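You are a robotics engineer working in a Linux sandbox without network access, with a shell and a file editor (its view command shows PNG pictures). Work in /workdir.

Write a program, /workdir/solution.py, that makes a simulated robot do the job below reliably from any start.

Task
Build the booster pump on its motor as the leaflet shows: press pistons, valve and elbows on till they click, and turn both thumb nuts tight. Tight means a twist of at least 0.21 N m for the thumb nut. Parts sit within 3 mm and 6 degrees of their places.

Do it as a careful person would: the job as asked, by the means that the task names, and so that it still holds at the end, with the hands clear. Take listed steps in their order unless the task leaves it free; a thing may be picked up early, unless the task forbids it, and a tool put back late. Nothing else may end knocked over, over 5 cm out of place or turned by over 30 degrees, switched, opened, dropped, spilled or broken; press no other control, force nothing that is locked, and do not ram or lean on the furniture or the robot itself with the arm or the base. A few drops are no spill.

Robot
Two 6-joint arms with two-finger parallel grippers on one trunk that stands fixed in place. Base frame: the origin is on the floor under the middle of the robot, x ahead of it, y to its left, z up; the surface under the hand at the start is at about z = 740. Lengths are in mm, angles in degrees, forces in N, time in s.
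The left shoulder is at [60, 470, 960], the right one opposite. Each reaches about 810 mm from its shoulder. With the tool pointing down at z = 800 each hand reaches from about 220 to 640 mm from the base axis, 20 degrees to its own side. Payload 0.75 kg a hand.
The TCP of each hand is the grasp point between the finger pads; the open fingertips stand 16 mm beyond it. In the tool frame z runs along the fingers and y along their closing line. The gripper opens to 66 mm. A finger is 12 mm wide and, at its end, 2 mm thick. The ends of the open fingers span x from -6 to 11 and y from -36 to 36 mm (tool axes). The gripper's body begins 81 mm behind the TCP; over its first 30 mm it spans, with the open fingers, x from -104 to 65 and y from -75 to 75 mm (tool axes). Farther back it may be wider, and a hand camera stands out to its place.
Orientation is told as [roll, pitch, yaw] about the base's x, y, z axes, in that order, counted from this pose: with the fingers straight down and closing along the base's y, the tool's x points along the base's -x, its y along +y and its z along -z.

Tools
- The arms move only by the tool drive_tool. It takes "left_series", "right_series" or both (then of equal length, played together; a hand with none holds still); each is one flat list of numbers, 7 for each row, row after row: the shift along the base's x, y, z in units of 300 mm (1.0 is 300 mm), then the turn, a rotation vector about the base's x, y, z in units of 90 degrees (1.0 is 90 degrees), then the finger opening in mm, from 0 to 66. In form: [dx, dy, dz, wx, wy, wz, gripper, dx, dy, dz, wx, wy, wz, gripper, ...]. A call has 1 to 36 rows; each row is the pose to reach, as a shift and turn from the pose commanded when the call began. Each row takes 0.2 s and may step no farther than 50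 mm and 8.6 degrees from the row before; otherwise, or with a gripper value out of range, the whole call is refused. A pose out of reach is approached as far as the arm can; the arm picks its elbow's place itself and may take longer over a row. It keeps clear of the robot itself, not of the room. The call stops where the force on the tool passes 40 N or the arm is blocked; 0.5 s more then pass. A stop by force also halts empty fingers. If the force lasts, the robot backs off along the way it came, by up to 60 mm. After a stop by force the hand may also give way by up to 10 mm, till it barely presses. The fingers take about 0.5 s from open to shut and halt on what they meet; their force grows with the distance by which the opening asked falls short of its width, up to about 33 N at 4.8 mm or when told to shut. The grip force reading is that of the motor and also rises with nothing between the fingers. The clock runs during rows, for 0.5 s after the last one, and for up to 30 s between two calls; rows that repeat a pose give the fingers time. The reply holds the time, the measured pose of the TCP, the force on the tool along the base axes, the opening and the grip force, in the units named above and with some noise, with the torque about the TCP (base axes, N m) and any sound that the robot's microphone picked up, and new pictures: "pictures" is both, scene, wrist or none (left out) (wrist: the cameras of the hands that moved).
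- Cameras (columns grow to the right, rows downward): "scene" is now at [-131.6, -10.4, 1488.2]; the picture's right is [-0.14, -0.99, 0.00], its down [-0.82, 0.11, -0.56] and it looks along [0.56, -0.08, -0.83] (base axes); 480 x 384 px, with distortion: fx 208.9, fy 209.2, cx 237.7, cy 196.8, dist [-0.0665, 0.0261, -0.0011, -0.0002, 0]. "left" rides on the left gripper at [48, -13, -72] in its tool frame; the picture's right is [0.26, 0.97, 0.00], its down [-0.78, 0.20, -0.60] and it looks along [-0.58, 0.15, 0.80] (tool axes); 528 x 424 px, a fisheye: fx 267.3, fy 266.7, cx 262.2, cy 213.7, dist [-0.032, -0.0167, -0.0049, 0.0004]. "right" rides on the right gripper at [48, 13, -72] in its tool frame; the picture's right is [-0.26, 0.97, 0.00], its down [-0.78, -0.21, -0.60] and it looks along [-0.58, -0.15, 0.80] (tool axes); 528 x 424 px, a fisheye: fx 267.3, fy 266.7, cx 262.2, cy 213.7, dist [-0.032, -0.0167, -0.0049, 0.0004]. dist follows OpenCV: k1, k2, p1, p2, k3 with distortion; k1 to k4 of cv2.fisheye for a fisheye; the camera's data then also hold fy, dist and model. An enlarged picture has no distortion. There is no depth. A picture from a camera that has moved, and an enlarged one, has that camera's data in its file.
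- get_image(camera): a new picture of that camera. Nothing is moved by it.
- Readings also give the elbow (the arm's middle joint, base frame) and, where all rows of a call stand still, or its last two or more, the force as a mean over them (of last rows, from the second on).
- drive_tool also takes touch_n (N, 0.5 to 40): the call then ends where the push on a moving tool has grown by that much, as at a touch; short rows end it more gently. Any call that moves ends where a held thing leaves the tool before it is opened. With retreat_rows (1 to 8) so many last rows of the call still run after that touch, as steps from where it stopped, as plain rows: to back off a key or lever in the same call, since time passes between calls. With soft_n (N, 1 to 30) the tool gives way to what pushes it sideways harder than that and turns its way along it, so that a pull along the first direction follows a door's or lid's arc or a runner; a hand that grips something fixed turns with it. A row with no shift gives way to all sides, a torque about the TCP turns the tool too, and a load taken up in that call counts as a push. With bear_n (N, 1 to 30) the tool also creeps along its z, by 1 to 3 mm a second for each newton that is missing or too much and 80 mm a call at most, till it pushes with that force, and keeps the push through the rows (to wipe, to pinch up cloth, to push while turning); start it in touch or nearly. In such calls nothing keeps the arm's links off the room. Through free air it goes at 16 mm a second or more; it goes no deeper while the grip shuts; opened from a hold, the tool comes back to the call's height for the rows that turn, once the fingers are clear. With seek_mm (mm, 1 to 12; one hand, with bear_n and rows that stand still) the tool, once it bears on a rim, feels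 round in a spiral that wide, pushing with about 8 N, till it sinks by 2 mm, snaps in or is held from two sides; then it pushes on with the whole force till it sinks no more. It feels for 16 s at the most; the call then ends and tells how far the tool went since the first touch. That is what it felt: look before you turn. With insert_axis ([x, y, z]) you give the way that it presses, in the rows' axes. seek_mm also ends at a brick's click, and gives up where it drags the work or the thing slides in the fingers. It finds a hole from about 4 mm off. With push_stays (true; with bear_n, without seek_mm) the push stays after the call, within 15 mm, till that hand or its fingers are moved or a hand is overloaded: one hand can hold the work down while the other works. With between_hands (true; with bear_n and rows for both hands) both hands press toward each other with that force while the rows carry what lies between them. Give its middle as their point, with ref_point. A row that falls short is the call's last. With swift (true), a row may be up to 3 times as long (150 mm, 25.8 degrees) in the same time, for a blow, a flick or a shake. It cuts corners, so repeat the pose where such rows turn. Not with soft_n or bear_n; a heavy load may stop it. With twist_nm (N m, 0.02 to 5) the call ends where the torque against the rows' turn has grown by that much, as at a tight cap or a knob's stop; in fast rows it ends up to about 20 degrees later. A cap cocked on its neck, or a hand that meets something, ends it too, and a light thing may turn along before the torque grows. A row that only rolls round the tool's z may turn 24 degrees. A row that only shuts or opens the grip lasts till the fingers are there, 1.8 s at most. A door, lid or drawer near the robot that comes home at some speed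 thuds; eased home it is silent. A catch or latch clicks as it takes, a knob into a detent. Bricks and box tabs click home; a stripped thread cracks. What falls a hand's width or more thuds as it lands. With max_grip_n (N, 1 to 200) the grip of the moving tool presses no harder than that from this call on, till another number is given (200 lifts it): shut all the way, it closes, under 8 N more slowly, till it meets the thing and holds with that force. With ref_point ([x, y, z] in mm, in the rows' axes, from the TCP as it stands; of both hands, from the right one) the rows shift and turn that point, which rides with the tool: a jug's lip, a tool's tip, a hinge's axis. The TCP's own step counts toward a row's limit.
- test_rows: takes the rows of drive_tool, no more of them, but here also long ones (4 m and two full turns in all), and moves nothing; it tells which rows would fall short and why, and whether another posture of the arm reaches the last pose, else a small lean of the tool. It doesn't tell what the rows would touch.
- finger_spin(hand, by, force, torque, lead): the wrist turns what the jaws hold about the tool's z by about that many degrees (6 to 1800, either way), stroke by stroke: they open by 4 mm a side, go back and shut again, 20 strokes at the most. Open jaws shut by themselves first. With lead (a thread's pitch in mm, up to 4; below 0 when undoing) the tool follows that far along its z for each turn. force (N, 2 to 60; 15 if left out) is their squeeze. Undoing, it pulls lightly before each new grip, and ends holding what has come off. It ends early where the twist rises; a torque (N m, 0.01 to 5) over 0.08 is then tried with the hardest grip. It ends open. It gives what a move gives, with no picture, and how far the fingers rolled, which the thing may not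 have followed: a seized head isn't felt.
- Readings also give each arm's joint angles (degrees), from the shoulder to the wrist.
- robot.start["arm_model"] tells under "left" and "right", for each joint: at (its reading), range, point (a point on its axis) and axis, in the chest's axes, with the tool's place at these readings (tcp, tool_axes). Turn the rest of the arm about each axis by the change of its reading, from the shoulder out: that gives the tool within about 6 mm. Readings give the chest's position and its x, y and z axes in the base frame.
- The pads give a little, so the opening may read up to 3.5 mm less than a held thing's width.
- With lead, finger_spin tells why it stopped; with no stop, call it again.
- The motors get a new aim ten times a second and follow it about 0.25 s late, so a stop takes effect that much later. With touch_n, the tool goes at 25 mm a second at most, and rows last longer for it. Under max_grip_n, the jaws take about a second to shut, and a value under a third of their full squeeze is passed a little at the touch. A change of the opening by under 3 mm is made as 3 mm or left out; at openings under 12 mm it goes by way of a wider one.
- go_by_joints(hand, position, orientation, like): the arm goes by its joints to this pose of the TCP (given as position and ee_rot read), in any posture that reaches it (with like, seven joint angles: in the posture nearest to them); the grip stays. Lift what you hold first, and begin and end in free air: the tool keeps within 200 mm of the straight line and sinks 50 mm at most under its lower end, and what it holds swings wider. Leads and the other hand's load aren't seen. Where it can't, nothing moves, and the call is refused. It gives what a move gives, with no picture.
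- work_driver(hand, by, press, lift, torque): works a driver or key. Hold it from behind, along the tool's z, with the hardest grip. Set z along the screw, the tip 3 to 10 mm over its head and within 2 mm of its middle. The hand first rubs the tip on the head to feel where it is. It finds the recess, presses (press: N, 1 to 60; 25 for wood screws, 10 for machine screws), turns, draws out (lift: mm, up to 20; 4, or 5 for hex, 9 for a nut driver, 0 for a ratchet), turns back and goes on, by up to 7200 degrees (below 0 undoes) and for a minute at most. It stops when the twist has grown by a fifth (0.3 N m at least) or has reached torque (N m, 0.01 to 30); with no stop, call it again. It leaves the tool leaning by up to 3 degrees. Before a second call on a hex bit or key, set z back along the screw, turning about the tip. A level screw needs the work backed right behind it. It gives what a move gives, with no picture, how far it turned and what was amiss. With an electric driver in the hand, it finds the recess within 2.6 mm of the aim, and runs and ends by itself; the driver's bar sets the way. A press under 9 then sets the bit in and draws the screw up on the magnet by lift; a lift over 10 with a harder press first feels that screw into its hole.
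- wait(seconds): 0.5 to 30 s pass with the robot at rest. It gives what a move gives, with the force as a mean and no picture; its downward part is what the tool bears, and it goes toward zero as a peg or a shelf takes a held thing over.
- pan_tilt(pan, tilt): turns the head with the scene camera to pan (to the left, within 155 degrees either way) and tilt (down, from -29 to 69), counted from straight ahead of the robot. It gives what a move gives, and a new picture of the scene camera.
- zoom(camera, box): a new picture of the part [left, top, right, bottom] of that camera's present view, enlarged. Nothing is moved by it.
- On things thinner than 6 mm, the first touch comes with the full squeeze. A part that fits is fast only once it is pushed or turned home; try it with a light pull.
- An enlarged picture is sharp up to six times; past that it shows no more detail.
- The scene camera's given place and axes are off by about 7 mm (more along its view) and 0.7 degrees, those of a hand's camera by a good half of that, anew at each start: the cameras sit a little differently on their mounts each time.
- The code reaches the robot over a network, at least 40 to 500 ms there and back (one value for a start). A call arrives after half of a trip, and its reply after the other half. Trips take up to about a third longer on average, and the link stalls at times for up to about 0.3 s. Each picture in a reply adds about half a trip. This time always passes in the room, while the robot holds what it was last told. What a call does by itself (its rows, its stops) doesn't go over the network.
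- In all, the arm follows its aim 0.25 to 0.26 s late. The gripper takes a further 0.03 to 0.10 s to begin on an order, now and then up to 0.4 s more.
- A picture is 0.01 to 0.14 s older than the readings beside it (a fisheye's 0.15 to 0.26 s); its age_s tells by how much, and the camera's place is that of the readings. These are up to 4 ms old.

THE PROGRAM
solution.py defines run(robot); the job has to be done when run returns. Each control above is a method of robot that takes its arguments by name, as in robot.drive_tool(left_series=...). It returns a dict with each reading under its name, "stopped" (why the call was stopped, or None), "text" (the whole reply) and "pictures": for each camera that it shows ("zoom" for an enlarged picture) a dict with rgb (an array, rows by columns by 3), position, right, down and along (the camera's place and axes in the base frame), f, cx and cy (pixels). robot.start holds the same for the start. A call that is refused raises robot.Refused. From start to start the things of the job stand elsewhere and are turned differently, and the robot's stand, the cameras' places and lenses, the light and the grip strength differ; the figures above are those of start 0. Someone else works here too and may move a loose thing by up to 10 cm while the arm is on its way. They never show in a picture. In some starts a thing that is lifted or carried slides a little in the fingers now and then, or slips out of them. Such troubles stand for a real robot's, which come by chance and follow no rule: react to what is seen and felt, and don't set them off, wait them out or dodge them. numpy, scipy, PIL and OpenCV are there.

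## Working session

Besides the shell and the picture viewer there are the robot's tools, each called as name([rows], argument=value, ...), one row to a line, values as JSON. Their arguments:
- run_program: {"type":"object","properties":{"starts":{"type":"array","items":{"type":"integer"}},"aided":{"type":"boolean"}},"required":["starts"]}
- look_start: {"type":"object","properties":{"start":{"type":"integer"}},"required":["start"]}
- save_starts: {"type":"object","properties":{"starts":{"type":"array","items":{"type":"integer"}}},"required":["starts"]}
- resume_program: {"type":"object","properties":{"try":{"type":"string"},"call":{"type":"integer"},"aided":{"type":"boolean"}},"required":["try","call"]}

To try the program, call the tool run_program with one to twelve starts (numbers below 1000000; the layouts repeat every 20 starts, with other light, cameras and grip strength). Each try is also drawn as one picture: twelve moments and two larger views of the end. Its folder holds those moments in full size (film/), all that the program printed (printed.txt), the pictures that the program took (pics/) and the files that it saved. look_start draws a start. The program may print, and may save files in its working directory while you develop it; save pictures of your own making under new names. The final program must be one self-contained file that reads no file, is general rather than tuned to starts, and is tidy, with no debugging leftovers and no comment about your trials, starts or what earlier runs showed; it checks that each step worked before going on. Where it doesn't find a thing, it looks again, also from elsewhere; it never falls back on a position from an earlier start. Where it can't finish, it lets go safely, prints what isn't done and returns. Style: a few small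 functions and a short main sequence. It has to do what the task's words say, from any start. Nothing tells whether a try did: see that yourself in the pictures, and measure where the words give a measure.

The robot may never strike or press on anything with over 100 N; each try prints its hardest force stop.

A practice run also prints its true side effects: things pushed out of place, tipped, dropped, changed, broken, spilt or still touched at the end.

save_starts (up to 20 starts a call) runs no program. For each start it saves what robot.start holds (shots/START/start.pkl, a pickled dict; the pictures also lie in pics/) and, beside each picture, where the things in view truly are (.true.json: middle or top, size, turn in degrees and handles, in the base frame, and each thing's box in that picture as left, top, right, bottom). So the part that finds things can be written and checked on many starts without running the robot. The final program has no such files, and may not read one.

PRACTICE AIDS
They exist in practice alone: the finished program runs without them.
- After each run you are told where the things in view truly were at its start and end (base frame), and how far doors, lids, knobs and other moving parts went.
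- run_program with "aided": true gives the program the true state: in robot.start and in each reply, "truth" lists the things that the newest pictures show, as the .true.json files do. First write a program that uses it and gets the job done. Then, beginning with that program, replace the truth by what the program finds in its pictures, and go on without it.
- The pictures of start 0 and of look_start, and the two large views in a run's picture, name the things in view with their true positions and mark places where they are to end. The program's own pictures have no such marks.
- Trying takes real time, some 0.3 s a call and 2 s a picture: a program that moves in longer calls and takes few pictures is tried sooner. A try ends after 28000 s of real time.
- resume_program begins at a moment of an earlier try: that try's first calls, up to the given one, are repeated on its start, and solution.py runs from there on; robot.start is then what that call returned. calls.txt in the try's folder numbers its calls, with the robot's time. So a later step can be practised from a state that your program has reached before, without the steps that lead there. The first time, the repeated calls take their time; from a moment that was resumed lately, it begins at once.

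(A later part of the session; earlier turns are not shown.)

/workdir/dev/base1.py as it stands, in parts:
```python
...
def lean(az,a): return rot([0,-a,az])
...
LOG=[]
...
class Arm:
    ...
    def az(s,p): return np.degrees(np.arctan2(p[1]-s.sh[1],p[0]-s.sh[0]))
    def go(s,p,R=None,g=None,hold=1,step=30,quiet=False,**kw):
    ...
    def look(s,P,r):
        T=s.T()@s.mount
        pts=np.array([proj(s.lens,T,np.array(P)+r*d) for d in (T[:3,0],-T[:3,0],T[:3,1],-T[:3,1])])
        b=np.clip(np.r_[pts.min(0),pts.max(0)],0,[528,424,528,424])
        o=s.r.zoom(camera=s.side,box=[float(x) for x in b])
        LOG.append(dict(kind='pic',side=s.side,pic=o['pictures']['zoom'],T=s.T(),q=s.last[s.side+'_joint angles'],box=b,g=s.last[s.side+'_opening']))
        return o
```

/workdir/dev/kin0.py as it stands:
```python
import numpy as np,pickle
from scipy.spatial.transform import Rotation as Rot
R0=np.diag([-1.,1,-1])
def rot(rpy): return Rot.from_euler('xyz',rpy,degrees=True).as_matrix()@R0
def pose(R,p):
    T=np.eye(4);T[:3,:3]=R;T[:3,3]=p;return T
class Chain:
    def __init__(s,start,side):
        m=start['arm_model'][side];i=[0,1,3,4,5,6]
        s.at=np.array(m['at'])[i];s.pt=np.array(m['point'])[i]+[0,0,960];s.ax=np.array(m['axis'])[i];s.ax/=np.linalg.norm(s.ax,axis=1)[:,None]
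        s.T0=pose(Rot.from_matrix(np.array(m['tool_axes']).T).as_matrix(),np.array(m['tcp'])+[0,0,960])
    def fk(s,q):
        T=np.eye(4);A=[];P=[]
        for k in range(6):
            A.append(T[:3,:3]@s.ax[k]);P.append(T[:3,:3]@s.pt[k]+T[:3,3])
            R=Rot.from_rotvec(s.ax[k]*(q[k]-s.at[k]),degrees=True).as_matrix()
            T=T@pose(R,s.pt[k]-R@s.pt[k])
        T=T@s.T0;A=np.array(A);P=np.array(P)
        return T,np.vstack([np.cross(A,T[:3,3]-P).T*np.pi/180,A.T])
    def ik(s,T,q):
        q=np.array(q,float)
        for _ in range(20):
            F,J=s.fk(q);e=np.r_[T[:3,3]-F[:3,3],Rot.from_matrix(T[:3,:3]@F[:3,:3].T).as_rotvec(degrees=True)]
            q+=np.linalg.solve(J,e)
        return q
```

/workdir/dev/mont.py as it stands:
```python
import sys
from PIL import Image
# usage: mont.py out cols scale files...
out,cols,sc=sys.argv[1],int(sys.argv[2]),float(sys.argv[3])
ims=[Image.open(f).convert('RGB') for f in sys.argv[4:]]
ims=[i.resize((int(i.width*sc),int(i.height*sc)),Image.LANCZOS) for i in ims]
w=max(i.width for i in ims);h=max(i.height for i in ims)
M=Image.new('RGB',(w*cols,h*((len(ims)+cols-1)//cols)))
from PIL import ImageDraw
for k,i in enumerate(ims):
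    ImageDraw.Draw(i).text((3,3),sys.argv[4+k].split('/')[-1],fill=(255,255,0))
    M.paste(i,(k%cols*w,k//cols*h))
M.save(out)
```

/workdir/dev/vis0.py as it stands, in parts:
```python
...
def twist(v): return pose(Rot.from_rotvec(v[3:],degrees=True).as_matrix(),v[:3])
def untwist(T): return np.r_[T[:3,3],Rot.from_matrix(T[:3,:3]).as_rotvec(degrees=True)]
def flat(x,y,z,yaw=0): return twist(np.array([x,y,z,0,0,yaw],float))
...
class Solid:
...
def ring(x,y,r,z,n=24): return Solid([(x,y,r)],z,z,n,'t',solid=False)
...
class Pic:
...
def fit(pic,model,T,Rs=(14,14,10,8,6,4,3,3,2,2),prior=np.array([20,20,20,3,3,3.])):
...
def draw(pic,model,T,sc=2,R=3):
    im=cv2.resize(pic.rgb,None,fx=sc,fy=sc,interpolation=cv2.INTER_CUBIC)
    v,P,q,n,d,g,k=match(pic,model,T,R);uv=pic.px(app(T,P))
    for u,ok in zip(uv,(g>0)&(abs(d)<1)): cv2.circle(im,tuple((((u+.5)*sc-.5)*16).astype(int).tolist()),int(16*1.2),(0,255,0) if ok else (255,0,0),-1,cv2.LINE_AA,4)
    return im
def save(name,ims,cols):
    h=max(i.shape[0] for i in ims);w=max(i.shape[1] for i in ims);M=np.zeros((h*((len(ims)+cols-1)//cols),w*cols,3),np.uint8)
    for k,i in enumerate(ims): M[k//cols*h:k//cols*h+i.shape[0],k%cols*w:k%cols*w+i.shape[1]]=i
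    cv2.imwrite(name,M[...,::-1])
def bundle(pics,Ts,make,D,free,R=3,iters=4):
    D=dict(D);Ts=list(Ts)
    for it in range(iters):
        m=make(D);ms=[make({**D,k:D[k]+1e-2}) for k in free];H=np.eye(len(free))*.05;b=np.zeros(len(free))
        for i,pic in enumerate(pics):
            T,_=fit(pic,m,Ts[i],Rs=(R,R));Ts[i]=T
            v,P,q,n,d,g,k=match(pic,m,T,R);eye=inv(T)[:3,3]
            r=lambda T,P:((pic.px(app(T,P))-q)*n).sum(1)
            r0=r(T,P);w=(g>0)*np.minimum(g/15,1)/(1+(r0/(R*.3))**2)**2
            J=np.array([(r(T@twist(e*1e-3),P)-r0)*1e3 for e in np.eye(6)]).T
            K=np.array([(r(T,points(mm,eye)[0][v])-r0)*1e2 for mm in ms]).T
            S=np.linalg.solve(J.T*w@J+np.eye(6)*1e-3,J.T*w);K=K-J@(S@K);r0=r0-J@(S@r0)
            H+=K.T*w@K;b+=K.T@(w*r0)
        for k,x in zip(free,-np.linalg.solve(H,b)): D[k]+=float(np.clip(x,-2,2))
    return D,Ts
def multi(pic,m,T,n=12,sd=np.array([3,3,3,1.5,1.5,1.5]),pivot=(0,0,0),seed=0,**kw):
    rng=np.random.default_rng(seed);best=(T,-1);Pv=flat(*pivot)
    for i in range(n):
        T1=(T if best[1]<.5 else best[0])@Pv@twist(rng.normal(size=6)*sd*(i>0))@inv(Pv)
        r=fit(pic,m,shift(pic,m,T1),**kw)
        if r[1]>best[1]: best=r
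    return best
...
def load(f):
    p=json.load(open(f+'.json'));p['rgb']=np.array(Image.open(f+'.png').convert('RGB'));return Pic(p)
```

```bash
cd /workdir/dev; cat > m3.py <<'EOF'
from vis0 import *
from kin0 import Chain
from scipy.optimize import least_squares
st=pickle.load(open('../shots/0/start.pkl','rb'))
L=pickle.load(open('fits4.pkl','rb'));M=flat(400,9,851,-31)
def grav(C,q):
    T,J=C.fk(q);return J[2]*180/np.pi/500   # lever of the TCP about each axis
for side in('right','left'):
    C=Chain(st,side);E=[e for e in L if e['side']==side]
    for e in E:
        e['qq']=C.ik(e['T'],np.array(e['q'])[[0,1,3,4,5,6]]);e['g']=grav(C,e['qq'])
    print(side,'mount spread',np.std([untwist(inv(e['T'])@e['C']) for e in E],0))
    for name,sg,sb in(('offsets',1e-3,1e-3),('+sag',2,1e-3),('+sag+base',2,1)):
        def res(x,full=False):
            r=[]
            for e in E:
                T=twist(x[18:24])@C.fk(e['qq']+x[:6]+x[6:12]*e['g'])[0]@inv(e['T'])@e['C']@twist(x[12:18])
                r.append(untwist(inv(M)@T@e['M']))
            r=np.array(r)
            if full: return r
            return np.r_[(r/[.3,.3,.3,.15,.15,.15]).ravel(),x[:6]/3,x[6:12]/sg,x[12:15]/3,x[15:18]/.3,x[18:21]/sb/.5,x[21:]/sb/.3]
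        x=least_squares(res,np.zeros(24),loss='soft_l1').x;r=res(x,True)
        print(name,'off',x[:6],'sag',x[6:12],'mount',x[12:18],'base',x[18:]);print('   rms',r.std(0))
    print(r)
EOF
python3 m3.py
```

```text
right mount spread [0.26 0.2  0.19 0.05 0.05 0.07]
offsets off [-1.03 -1.88  1.97  4.09 -2.05  2.13] sag [ 0. -0.  0. -0.  0. -0.] mount [ 4.23 -3.95  5.65 -0.15  0.65  0.28] base [-0. -0. -0.  0. -0. -0.]
   rms [0.49 0.51 0.59 0.12 0.12 0.09]
+sag off [-1.06 -3.52  3.54  4.16 -2.19  2.07] sag [ 0.   -1.42  2.21 -3.08 -1.98 -0.  ] mount [ 4.34 -4.39  6.17 -0.22  0.62  0.27] base [-0. -0. -0.  0. -0. -0.]
   rms [0.16 0.49 0.18 0.13 0.14 0.11]
+sag+base off [-0.66 -0.2  -0.14  4.1  -1.81  1.99] sag [ 0.   -0.08 -0.24 -0.1   0.48 -0.  ] mount [ 4.83 -0.17  2.2  -0.    0.47  0.23] base [-0.08  0.01  0.03  0.25 -0.05 -0.43]
   rms [0.12 0.15 0.16 0.1  0.11 0.09]
[[-0.16 -0.19  0.08 -0.14 -0.04  0.01]
 [-0.05  0.02 -0.19  0.13 -0.01  0.05]
 [-0.13 -0.3   0.15 -0.25 -0.02  0.01]
 [ 0.11 -0.05  0.3   0.05 -0.12 -0.08]
 [ 0.17  0.2   0.    0.22  0.33  0.32]
 [-0.06  0.08 -0.16 -0.07  0.21  0.16]
 [-0.06  0.04  0.12 -0.08  0.12 -0.04]
 [-0.04  0.28 -0.1  -0.13  0.07  0.1 ]
 [ 0.2   0.19  0.04  0.04  0.12  0.  ]
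 [-0.12 -0.2  -0.34  0.09 -0.09 -0.09]
 [ 0.14  0.11  0.04 -0.05 -0.09  0.03]
 [ 0.09 -0.19 -0.1   0.01 -0.01 -0.02]
 [-0.07 -0.08  0.24  0.13 -0.09 -0.02]
 [-0.15  0.07  0.1   0.02 -0.03 -0.01]
 [-0.15  0.03 -0.12  0.01 -0.02 -0.  ]
 [ 0.13  0.06 -0.02  0.   -0.04 -0.02]
 [ 0.12 -0.04  0.05  0.03 -0.03  0.01]
 [ 0.14  0.06  0.02 -0.07 -0.07 -0.06]
 [-0.1  -0.24  0.06  0.02 -0.02 -0.02]
 [ 0.06  0.09 -0.26  0.01 -0.04 -0.03]]
left mount spread [0.38 0.34 0.19 0.04 0.05 0.05]
offsets off [ 0.69  0.58 -0.3  -2.04  0.15  0.17] sag [ 0.  0. -0.  0. -0.  0.] mount [-1.52 -1.29 -4.63 -0.01  0.02  0.03] base [ 0. -0.  0.  0. -0. -0.]
   rms [0.24 0.26 0.31 0.05 0.09 0.05]
+sag off [ 0.69  1.43 -0.9  -2.04  0.23  0.17] sag [-0.    0.73 -0.78  0.75  0.6   0.  ] mount [-1.47 -1.24 -4.92 -0.02  0.02  0.03] base [-0. -0.  0.  0. -0.  0.]
   rms [0.27 0.21 0.16 0.05 0.08 0.04]
+sag+base off [ 0.41  0.51  0.2  -2.01 -0.   -0.01] sag [-0.    0.42 -0.18 -0.17 -0.16  0.  ] mount [-0.79 -2.69 -3.3  -0.04 -0.16 -0.1 ] base [-0.   -0.05 -0.06  0.19 -0.08 -0.01]
   rms [0.18 0.14 0.11 0.06 0.05 0.03]
[[-0.1   0.13 -0.04 -0.02 -0.03  0.03]
 [ 0.06  0.19  0.11 -0.01  0.02  0.01]
 [ 0.05 -0.08  0.12 -0.03  0.01  0.01]
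 [-0.15  0.2   0.02 -0.03 -0.09  0.04]
 [ 0.45 -0.21  0.15  0.23  0.01 -0.  ]
 [ 0.16 -0.02 -0.12 -0.02  0.08 -0.06]
 [ 0.03 -0.04  0.16  0.1   0.1  -0.01]
 [ 0.02  0.   -0.19  0.01  0.05 -0.07]
 [ 0.09 -0.05  0.09  0.03  0.12 -0.07]
 [ 0.03 -0.09 -0.1   0.   -0.07  0.02]
 [ 0.2   0.26 -0.08 -0.01  0.04  0.  ]
 [-0.18 -0.18 -0.07 -0.01 -0.02  0.02]
 [ 0.14  0.12  0.2  -0.03 -0.03  0.01]
 [-0.12 -0.14  0.1   0.   -0.01  0.01]
 [-0.1  -0.21 -0.15 -0.01  0.04 -0.02]
 [-0.25 -0.08  0.05 -0.02 -0.04  0.01]
 [-0.15 -0.13 -0.13 -0.03 -0.03  0.02]
 [ 0.3   0.11 -0.02 -0.02 -0.05  0.02]
 [-0.18  0.19 -0.01 -0.01  0.02 -0.01]
 [-0.13  0.09 -0.08 -0.02 -0.    0.01]]
```

```bash
cd /workdir
cat dev/base1.py > solution.py; cat >> solution.py <<'EOF'
def tag(t): LOG[-1]['tag']=t
def szoom(robot,box,t):
    o=robot.zoom(camera='scene',box=box);LOG.append(dict(kind='pic',side='scene',pic=o['pictures']['zoom'],tag=t,o={k:v for k,v in o.items() if k!='pictures'}))
def run(robot):
    L=Arm(robot,'left');R=Arm(robot,'right');Q=dict(quiet=True)
    L.go([300,200,1000],lean(-50,45),**Q)
    G=np.array([400,-110,1020.])
    R.go(G,lean(45,0),**Q)
    L.go([340,60,990],lean(-65,50),**Q)
    for yaw,g in((25,66),(25,14),(115,14),(70,40),(-20,40),(-65,14)):
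        R.go(G,lean(yaw,0),g=g,hold=4,**Q)
        L.look(G+[0,0,50],110);tag('see');LOG[-1].update(Tr=R.T(),qr=R.last['right_joint angles'],gr=R.last['right_opening'])
        L.look(G+[0,0,0],35);tag('see');LOG[-1].update(Tr=R.T(),qr=R.last['right_joint angles'],gr=R.last['right_opening'])
    L.go([300,300,900],lean(-40,0),**Q)
    R.go([380,-150,880],lean(45,0),**Q)
    for A in (R,L):
        for g in (66,40,14,0):
            A.go(A.p,g=g,hold=5,**Q);A.look((A.T()@[0,0,0,1])[:3],55 if g>30 else 35);tag('own')
        A.go(A.p,g=66,hold=3,**Q)
    parts=dict(bearing=(345,-252,750,22),wobble=(484,-285,752,32),head=(452,-212,760,65),piston=(295,-254,749,18),valve=(343,-200,750,20),nut=(347,-304,751,25),elbow=(410,-293,761,35),
       housing=(312,335,754,65),diaphragm=(314,231,756,65),vplate=(438,337,754,65),gasket=(440,233,753,65))
    for n,(x,y,z,r) in parts.items():
        A=R if y<0 else L;P=np.array([x,y,z],float);az=A.az(P)
        for daz,a,back,h in((0,0,0,62),(55,15,15,58),(-55,25,25,58)):
            u=np.array([np.cos(np.radians(az+daz)),np.sin(np.radians(az+daz)),0])
            A.go(np.r_[(P-back*u)[:2],754+h+(20 if A is R else 0)],lean(az+daz,a),**Q)
            A.look(P,r+12);tag(n)
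    pickle.dump(LOG,open('log.pkl','wb'))
    L.go([300,300,900],lean(-40,0),**Q)
    M=np.array([400,9,851.]);az=R.az(M);u=np.array([np.cos(np.radians(az)),np.sin(np.radians(az)),0])
    R.go(M-150*u+[0,0,30],lean(az,45),g=0,**Q)
    R.go(M-75*u+[0,0,-40],lean(az,45))
    o=R.go(M-20*u+[0,0,-40],lean(az,45),touch_n=20);print([t for t in o['truth'] if 'motor' in t['name']])
    R.go(R.p-60*u)
EOF
```

```text
(no output)
```

run_program(starts=[0], aided=true)

```text
start 0: the program ran to its end; ended at 197 s after 112 calls; force stops 0; side effects: none; picture: runs/005_start0/film.png
truly, at the start (base frame, mm): pump motor middle [400.0, 9.0, 832.0], turned -31.0 degrees; cam bearing middle [345.0, -252.0, 750.0], turned 2.0 degrees; wobble plate middle [484.0, -285.0, 752.0], turned 2.0 degrees; drive housing middle [312.0, 335.0, 754.0], turned 1.0 degrees; diaphragm middle [314.0, 231.0, 756.0], turned 1.0 degrees; valve plate middle [438.0, 337.0, 754.0], turned 1.0 degrees; head gasket middle [440.0, 233.0, 753.0], turned 1.0 degrees; pump head middle [452.0, -212.0, 762.0], turned 2.0 degrees; piston middle [293.0, -202.0, 749.0], turned -88.0 degrees; piston middle [295.0, -254.0, 749.0], turned -88.0 degrees; piston middle [297.0, -306.0, 749.0], turned -88.0 degrees; piston middle [299.0, -358.0, 749.0], turned -88.0 degrees; outlet valve middle [343.0, -200.0, 750.0], turned -88.0 degrees; thumb nut middle [347.0, -304.0, 751.0], turned 92.0 degrees; pump elbow middle [410.0, -293.0, 761.0], turned -88.0 degrees; thumb nut middle [349.0, -356.0, 751.0], turned 92.0 degrees
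truly, at the end (base frame, mm): pump motor middle [400.0, 9.0, 832.0], turned -31.0 degrees; cam bearing middle [345.0, -252.0, 750.0], turned 2.0 degrees; wobble plate middle [484.0, -285.0, 752.0], turned 2.0 degrees; drive housing middle [313.0, 296.0, 754.0], turned 0.0 degrees; diaphragm middle [314.0, 231.0, 756.0], turned 1.0 degrees; valve plate middle [438.0, 337.0, 754.0], turned 1.0 degrees; head gasket middle [440.0, 233.0, 753.0], turned 1.0 degrees; pump head middle [452.0, -212.0, 762.0], turned 2.0 degrees; piston middle [293.0, -202.0, 749.0], turned -88.0 degrees; piston middle [295.0, -254.0, 749.0], turned -88.0 degrees; piston middle [297.0, -306.0, 749.0], turned -88.0 degrees; outlet valve middle [343.0, -200.0, 750.0], turned -88.0 degrees; thumb nut middle [347.0, -304.0, 751.0], turned 92.0 degrees; pump elbow middle [410.0, -293.0, 761.0], turned -88.0 degrees; thumb nut middle [349.0, -356.0, 751.0], turned 92.0 degrees; pump elbow middle [442.0, -350.0, 761.0], turned -88.0 degrees
right cmd [356.6 -52.2 811. ] err [-4.8 -3.9 -1.6] [-1.   0.1 -0.2] F [-1.1, -2.4, 2.6] [55.1, 27.9, 0.0, 116.6, -174.4, 8.6, 174.6] None []
right cmd [388.4  -7.3 811. ] err [ -0.7 -12.9  -9.4] [-1.6  1.  -1.1] F [-5.9, -11.6, 1.8] [54.1, 35.0, 0.0, 103.4, -160.5, 1.5, 160.8] None []
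[{'name': 'pump motor', 'centre': [400.0, 9.0, 832.0], 'size': [160.0, 120.0, 185.0], 'yaw': -31.0, 'tilt': 0, 'foot_top_z': [740.0, 925.0]}]
right cmd [353.7 -56.2 811. ] err [-4.3 -0.6 -9.4] [-1.5  0.5 -0.2] F [2.5, 2.4, -2.4] [55.4, 28.9, 0.0, 116.6, -174.2, 9.0, 174.6] None []
```

```bash
cd /workdir; P=$(ls -d runs/* | tail -1); echo $P; python3 dev/mont.py /tmp/a.png 5 0.6 $(ls $P/pics/*zoom.png | sed -n '1,20p')
```

```text
runs/005_start0
```

View /tmp/a.png

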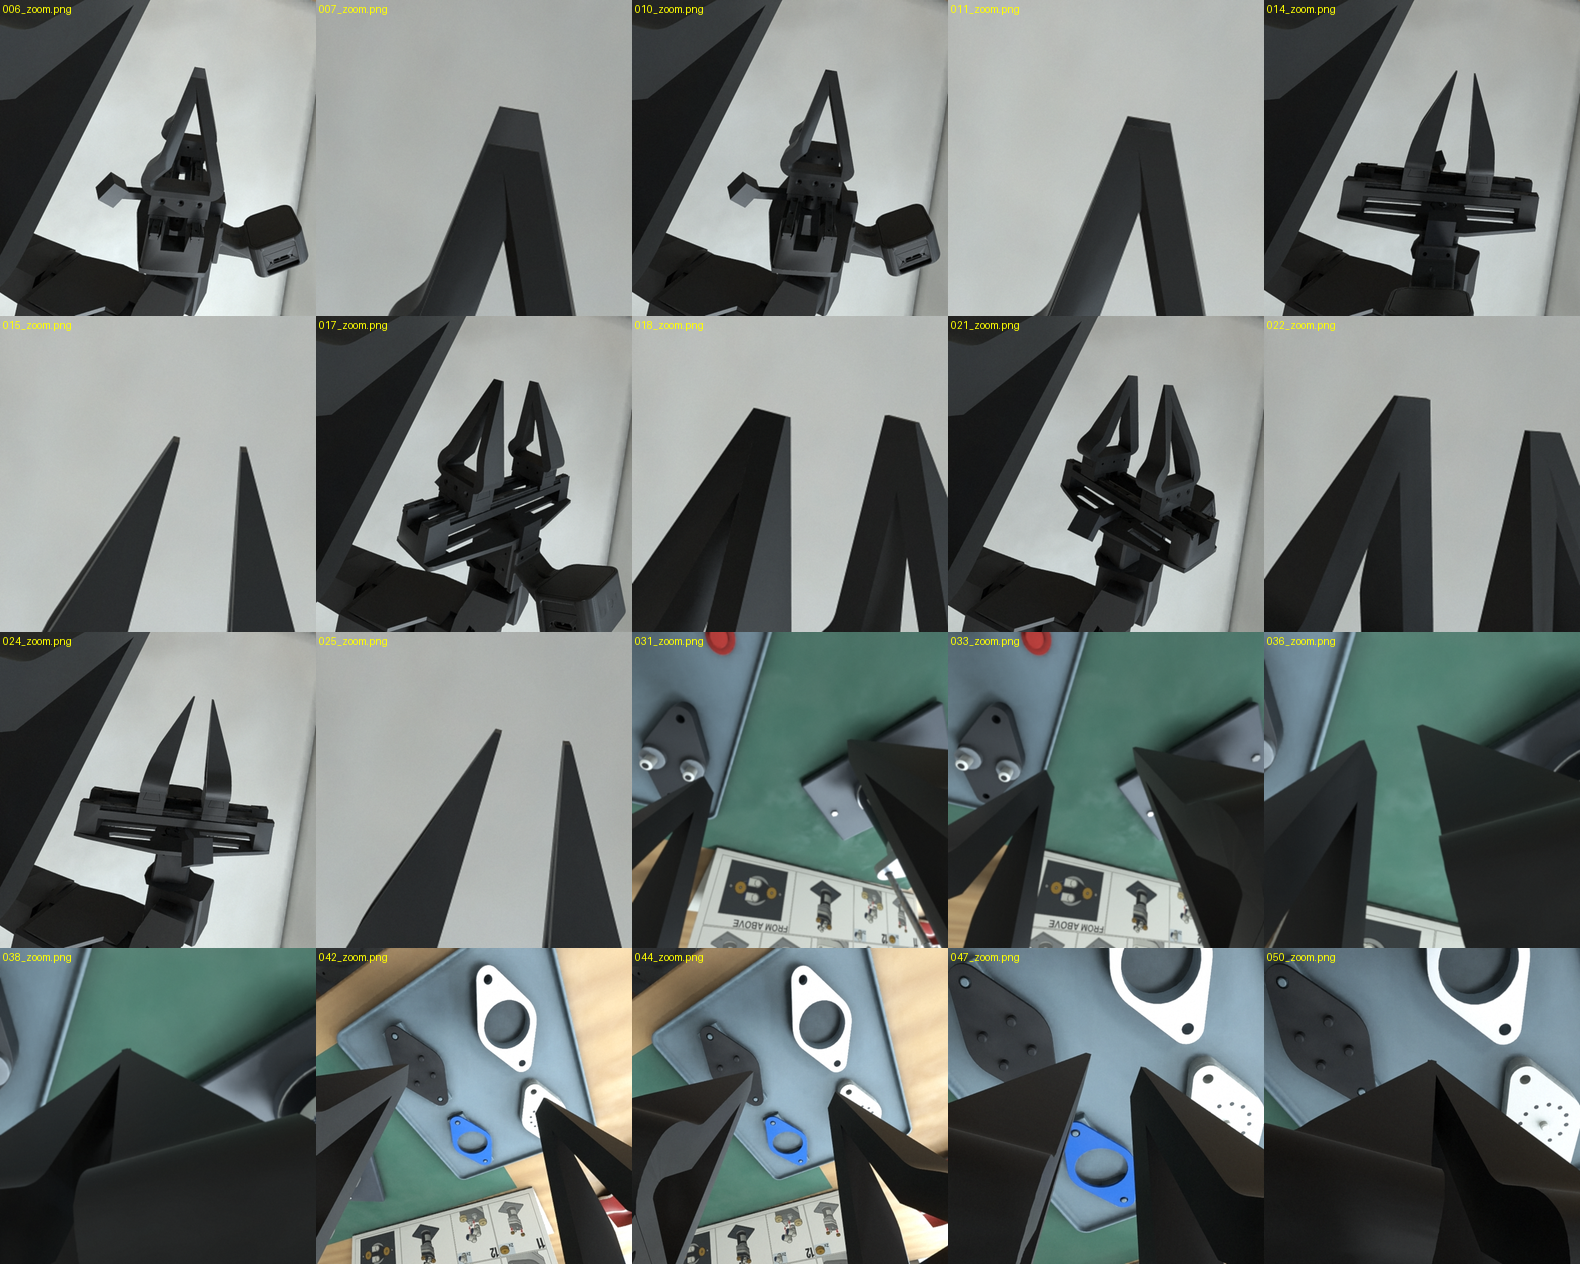

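```bash
cd /workdir; P=runs/005_start0; python3 dev/mont.py /tmp/a.png 6 0.5 $(ls $P/pics/*zoom.png | sed -n '21,53p')
```

```text
(no output)
```

View /tmp/a.png

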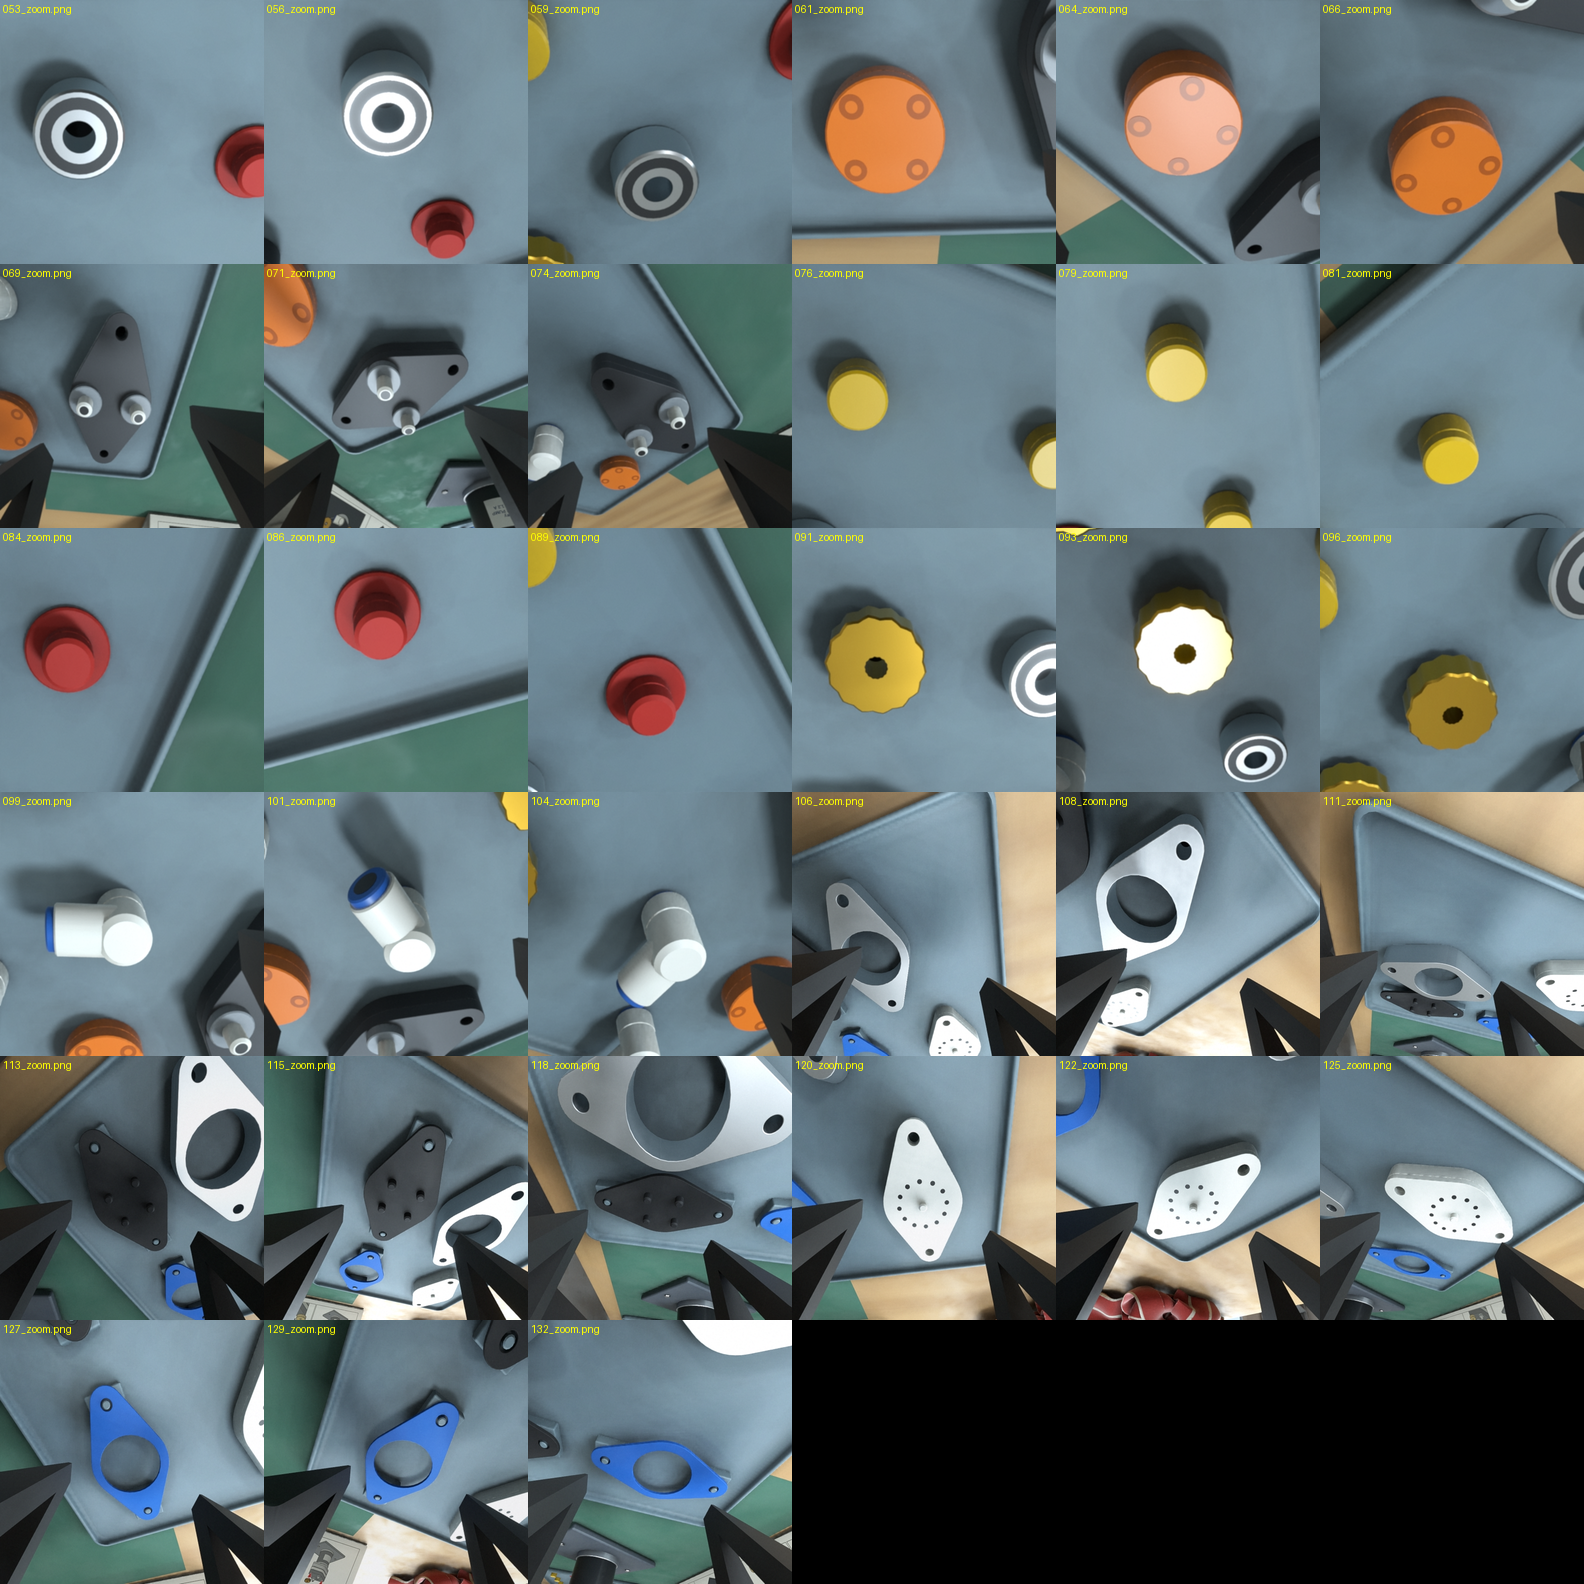

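```bash
cd /workdir/dev
cat > m4.py <<'EOF'
from vis0 import *
from kin0 import Chain
from scipy.optimize import least_squares
st=pickle.load(open('../shots/0/start.pkl','rb'))
L=pickle.load(open('fits4.pkl','rb'))
C={s:Chain(st,s) for s in('left','right')};I={'left':0,'right':12}
def tool(x,side,T,q):
    c=C[side];qq=c.ik(T,np.array(q)[[0,1,3,4,5,6]]);return c.fk(qq+x[I[side]:I[side]+6])[0]
def cam(x,side,T,q,Cam): return tool(x,side,T,q)@inv(T)@Cam@twist(x[I[side]+6:I[side]+12])
if __name__=='__main__':
    for e in L: e['qq']=C[e['side']].ik(e['T'],np.array(e['q'])[[0,1,3,4,5,6]])
    def res(x,full=False):
        M=flat(400+x[24],9+x[25],851+x[26],-31+x[27]);r=[]
        for e in L:
            i=I[e['side']];r.append(untwist(inv(M)@C[e['side']].fk(e['qq']+x[i:i+6])[0]@inv(e['T'])@e['C']@twist(x[i+6:i+12])@e['M']))
        r=np.array(r)
        if full: return r
        return np.r_[(r/[.3,.3,.3,.15,.15,.15]).ravel(),x[:24]/np.tile([3]*9+[.3]*3,2),x[24:]/[20,20,20,5]]
    x=least_squares(res,np.zeros(28),loss='soft_l1').x;r=res(x,True);print(x[:12],x[12:24],x[24:],r[:20].std(0),r[20:].std(0),sep='\n')
    np.save('cal0.npy',x)
EOF
python3 m4.py
cat > m5.py <<'EOF'
from m4 import *
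import sys
x=np.load('cal0.npy')
L=[e for e in pickle.load(open('../runs/005_start0/log.pkl','rb')) if e['kind']=='pic']
PL=[(0,0,28),(42,0,10),(-42,0,10)]
def G(D): return type('g',(),D)
def cyl(r,z0,z1,e='tbs',x=0,y=0,n=40): return Solid([(x,y,r)],z0,z1,n,e,ns=5)
def holes(g,z): return [ring(s*42,0,g.rh,z,16) for s in(-1,1)]
def plate(g,z,e='tb'): return [Solid([(0,0,g.R),(42,0,g.r),(-42,0,g.r)],0,z,120,e)]+holes(g,z)
X=twist(np.array([0,0,0,0,90.,0]))
P={
'bearing':(lambda g:[cyl(g.r,0,g.h-.5,'bs'),ring(0,0,g.r0,g.h,40),ring(0,0,g.r1,g.h,40),ring(0,0,g.r2,g.h,30),ring(0,0,g.r3,g.h,20)],dict(r=12,h=12,r0=11.8,r1=10.3,r2=7.5,r3=4.3),'r',(345,-252,744,0)),
'wobble':(lambda g:[cyl(g.r,0,g.h,n=60)]+[ring(a*g.p,b*g.p,r,g.h,12) for a in(-1,1) for b in(-1,1) for r in(g.r1,g.r2)],dict(r=20.5,h=16,p=11,r1=4.2,r2=2.2),'r',(484,-285,744,2)),
'piston':(lambda g:[cyl(g.r,0,g.h-.6,'tbs'),ring(0,0,g.r1,g.h,30)],dict(r=7,h=10,r1=6.4),'r',(295,-254,744,0)),
'valve':(lambda g:[cyl(g.r,0,g.z,'t'),cyl(g.r1,g.z,g.h)],dict(r=11,z=1.5,r1=6,h=11.5),'r',(343,-200,744,0)),
'nut':(lambda g:[cyl(g.r,0,g.h),ring(0,0,g.r1,g.h,16)],dict(r=14,h=14,r1=3.3),'r',(347,-304,744,0)),
'elbow':(lambda g:[cyl(g.r,0,g.h-1,'bs'),ring(0,0,g.r1,g.h,30),Solid([(0,0,g.r2)],g.x0,g.x1,30,'ts',T=flat(0,0,g.z)@X),Solid([(0,0,g.r3)],g.x1,g.x2,30,'ts',T=flat(0,0,g.z)@X)],dict(r=9,h=34,r1=8.3,r2=9,x0=8,x1=26,r3=7.5,x2=29,z=24),'h',(410,-283,744,-88)),
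'head':(lambda g:plate(g,g.h)+[s for y in(-1,1) for s in(cyl(g.r1,g.h,g.z1,'t',0,y*g.y,24),cyl(g.r2,g.z1,g.z2,'bs',0,y*g.y,16),ring(0,y*g.y,g.r3,g.z3,12),ring(0,y*g.y,g.r4,g.z3,12))],dict(R=28,r=10,rh=3.65,h=18,y=17,r1=10,z1=23,r2=5,z2=35,r3=2.5,z3=37,r4=4),'R',(452,-212,744,2)),
'housing':(lambda g:plate(g,g.h)+[ring(0,0,g.r1,g.h,60)],dict(R=28,r=10,rh=3.65,h=20,r1=22),'R',(313,296,744,0)),
'diaphragm':(lambda g:plate(g,g.h,'t')+[s for a in(-1,1) for b in(-1,1) for s in(cyl(g.r1,g.h,g.z,'bs',a*g.p,b*g.p,12),ring(a*g.p,b*g.p,g.r2,g.z,12))],dict(R=28,r=10,rh=3.65,h=3,p=9.5,r1=3,r2=2.5,z=9),'Rh',(314,231,752,1)),
'vplate':(lambda g:plate(g,g.h)+[cyl(g.r1,g.h,g.z,n=12)]+[ring(g.p*np.cos(a),g.p*np.sin(a),g.r2,g.h,6) for a in np.arange(12)*np.pi/6],dict(R=28,r=10,rh=3.65,h=15,r1=2.5,z=20,p=16,r2=1.5),'R',(438,337,744,1)),
'gasket':(lambda g:plate(g,g.h,'t')+[ring(0,0,g.r1,g.h,60)],dict(R=28,r=10,rh=3.65,h=2,r1=22),'Rh',(440,233,752,1)),
}
ims=[]
for n in sys.argv[1:]:
    mk,D,fx,p0=P[n];make=lambda D:mk(G(D));pics=[];Ts=[]
    for e in L:
        if e['tag']==n:
            p=Pic(e['pic']);p.T=cam(x,e['side'],e['T'],e['q'],p.T);pics.append(p)
            Ts.append(multi(p,make(D),inv(p.T)@flat(*p0),n=5,sd=np.array([1,1,1,.1,.1,1]),prior=np.array([5,5,2,.1,.1,2]))[0])
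    import vis0;f0=vis0.fit.__defaults__;vis0.fit.__defaults__=(f0[0],np.array([5,5,2,.02,.02,2]))
    for R in(8,5,3,2): D,Ts=bundle(pics,Ts,make,D,[k for k in D if k not in(list(fx) if fx=='Rh' else [fx])],R=R,iters=2)
    vis0.fit.__defaults__=f0
    print(n,{k:round(v,2) for k,v in D.items()})
    for p,T in zip(pics,Ts): print('   ',round(fit(p,make(D),T,Rs=(2,))[1],2),untwist(p.T@T))
    for i in(0,2): ims.append(draw(pics[i],make(D),Ts[i],1))
save('/tmp/a.png',ims,4)
EOF
sed -i 's|S=np.linalg.solve(J.T\*w@J+np.eye(6)\*1e-3,J.T\*w)|S=np.linalg.solve(J.T*w@J+np.diag(fit.__defaults__[1]**-2.),J.T*w)|' vis0.py
python3 m5.py bearing wobble piston valve nut elbow
```

```text
[ 0.13 -0.12  0.46 -2.1   0.09 -0.11 -1.05 -1.98 -3.78  0.03 -0.1  -0.06]
[-0.93 -0.26 -0.02  4.15 -1.84  2.02  4.51 -0.6   2.42 -0.04  0.57  0.25]
[3.11 5.72 0.96 0.2 ]
[0.13 0.16 0.18 0.11 0.11 0.1 ]
[0.16 0.23 0.14 0.06 0.06 0.03]
bearing {'r': 12, 'h': 11.48, 'r0': 11.41, 'r1': 10.16, 'r2': 7.22, 'r3': 4.27}
    0.94 [ 349.81 -247.86  745.71   -0.21   -0.09   -0.36]
    0.97 [ 350.48 -247.62  746.04   -0.01    0.01    0.04]
    0.93 [ 350.49 -247.82  745.51   -0.14   -0.09    0.  ]
wobble {'r': 20.5, 'h': 15.86, 'p': 11.08, 'r1': 4.08, 'r2': 2.01}
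    0.81 [ 490.43 -279.6   744.33   -0.26   -0.15    2.42]
    0.65 [ 490.21 -278.95  744.46   -0.04    0.02    2.49]
    0.68 [ 490.72 -280.36  744.43   -0.13   -0.05    2.31]
piston {'r': 7, 'h': 9.59, 'r1': 6.38}
    0.92 [ 300.01 -249.51  745.89   -0.06   -0.06   -0.36]
    0.85 [ 300.45 -249.85  746.1     0.07   -0.09    0.46]
    0.91 [ 300.06 -249.42  746.11   -0.07   -0.03    0.22]
valve {'r': 11, 'z': 1.42, 'r1': 6.21, 'h': 11.23}
    0.65 [ 345.69 -196.29  750.55   -0.     -0.01    0.01]
    0.64 [ 347.37 -198.97  750.03    0.14   -0.07    0.38]
    0.57 [ 343.92 -194.12  749.12    0.14   -0.08    0.42]
nut {'r': 14, 'h': 14.15, 'r1': 3.23}
    0.57 [ 353.76 -299.19  742.17   -0.      0.01    0.07]
    0.49 [ 353.48 -298.01  742.82   -0.08   -0.05   -0.39]
    0.44 [ 353.29 -299.75  744.28    0.15   -0.06    0.3 ]
elbow {'r': 9.74, 'h': 34, 'r1': 8.61, 'r2': 9.69, 'x0': 8.0, 'x1': 26.28, 'r3': 8.14, 'x2': 29.29, 'z': 23.44}
    0.58 [ 416.32 -277.81  742.62    0.      0.01  -87.73]
    0.66 [ 415.63 -275.62  743.55   -0.02   -0.02  -87.39]
    0.59 [ 420.04 -281.94  739.53   -0.25    0.05  -87.72]
```

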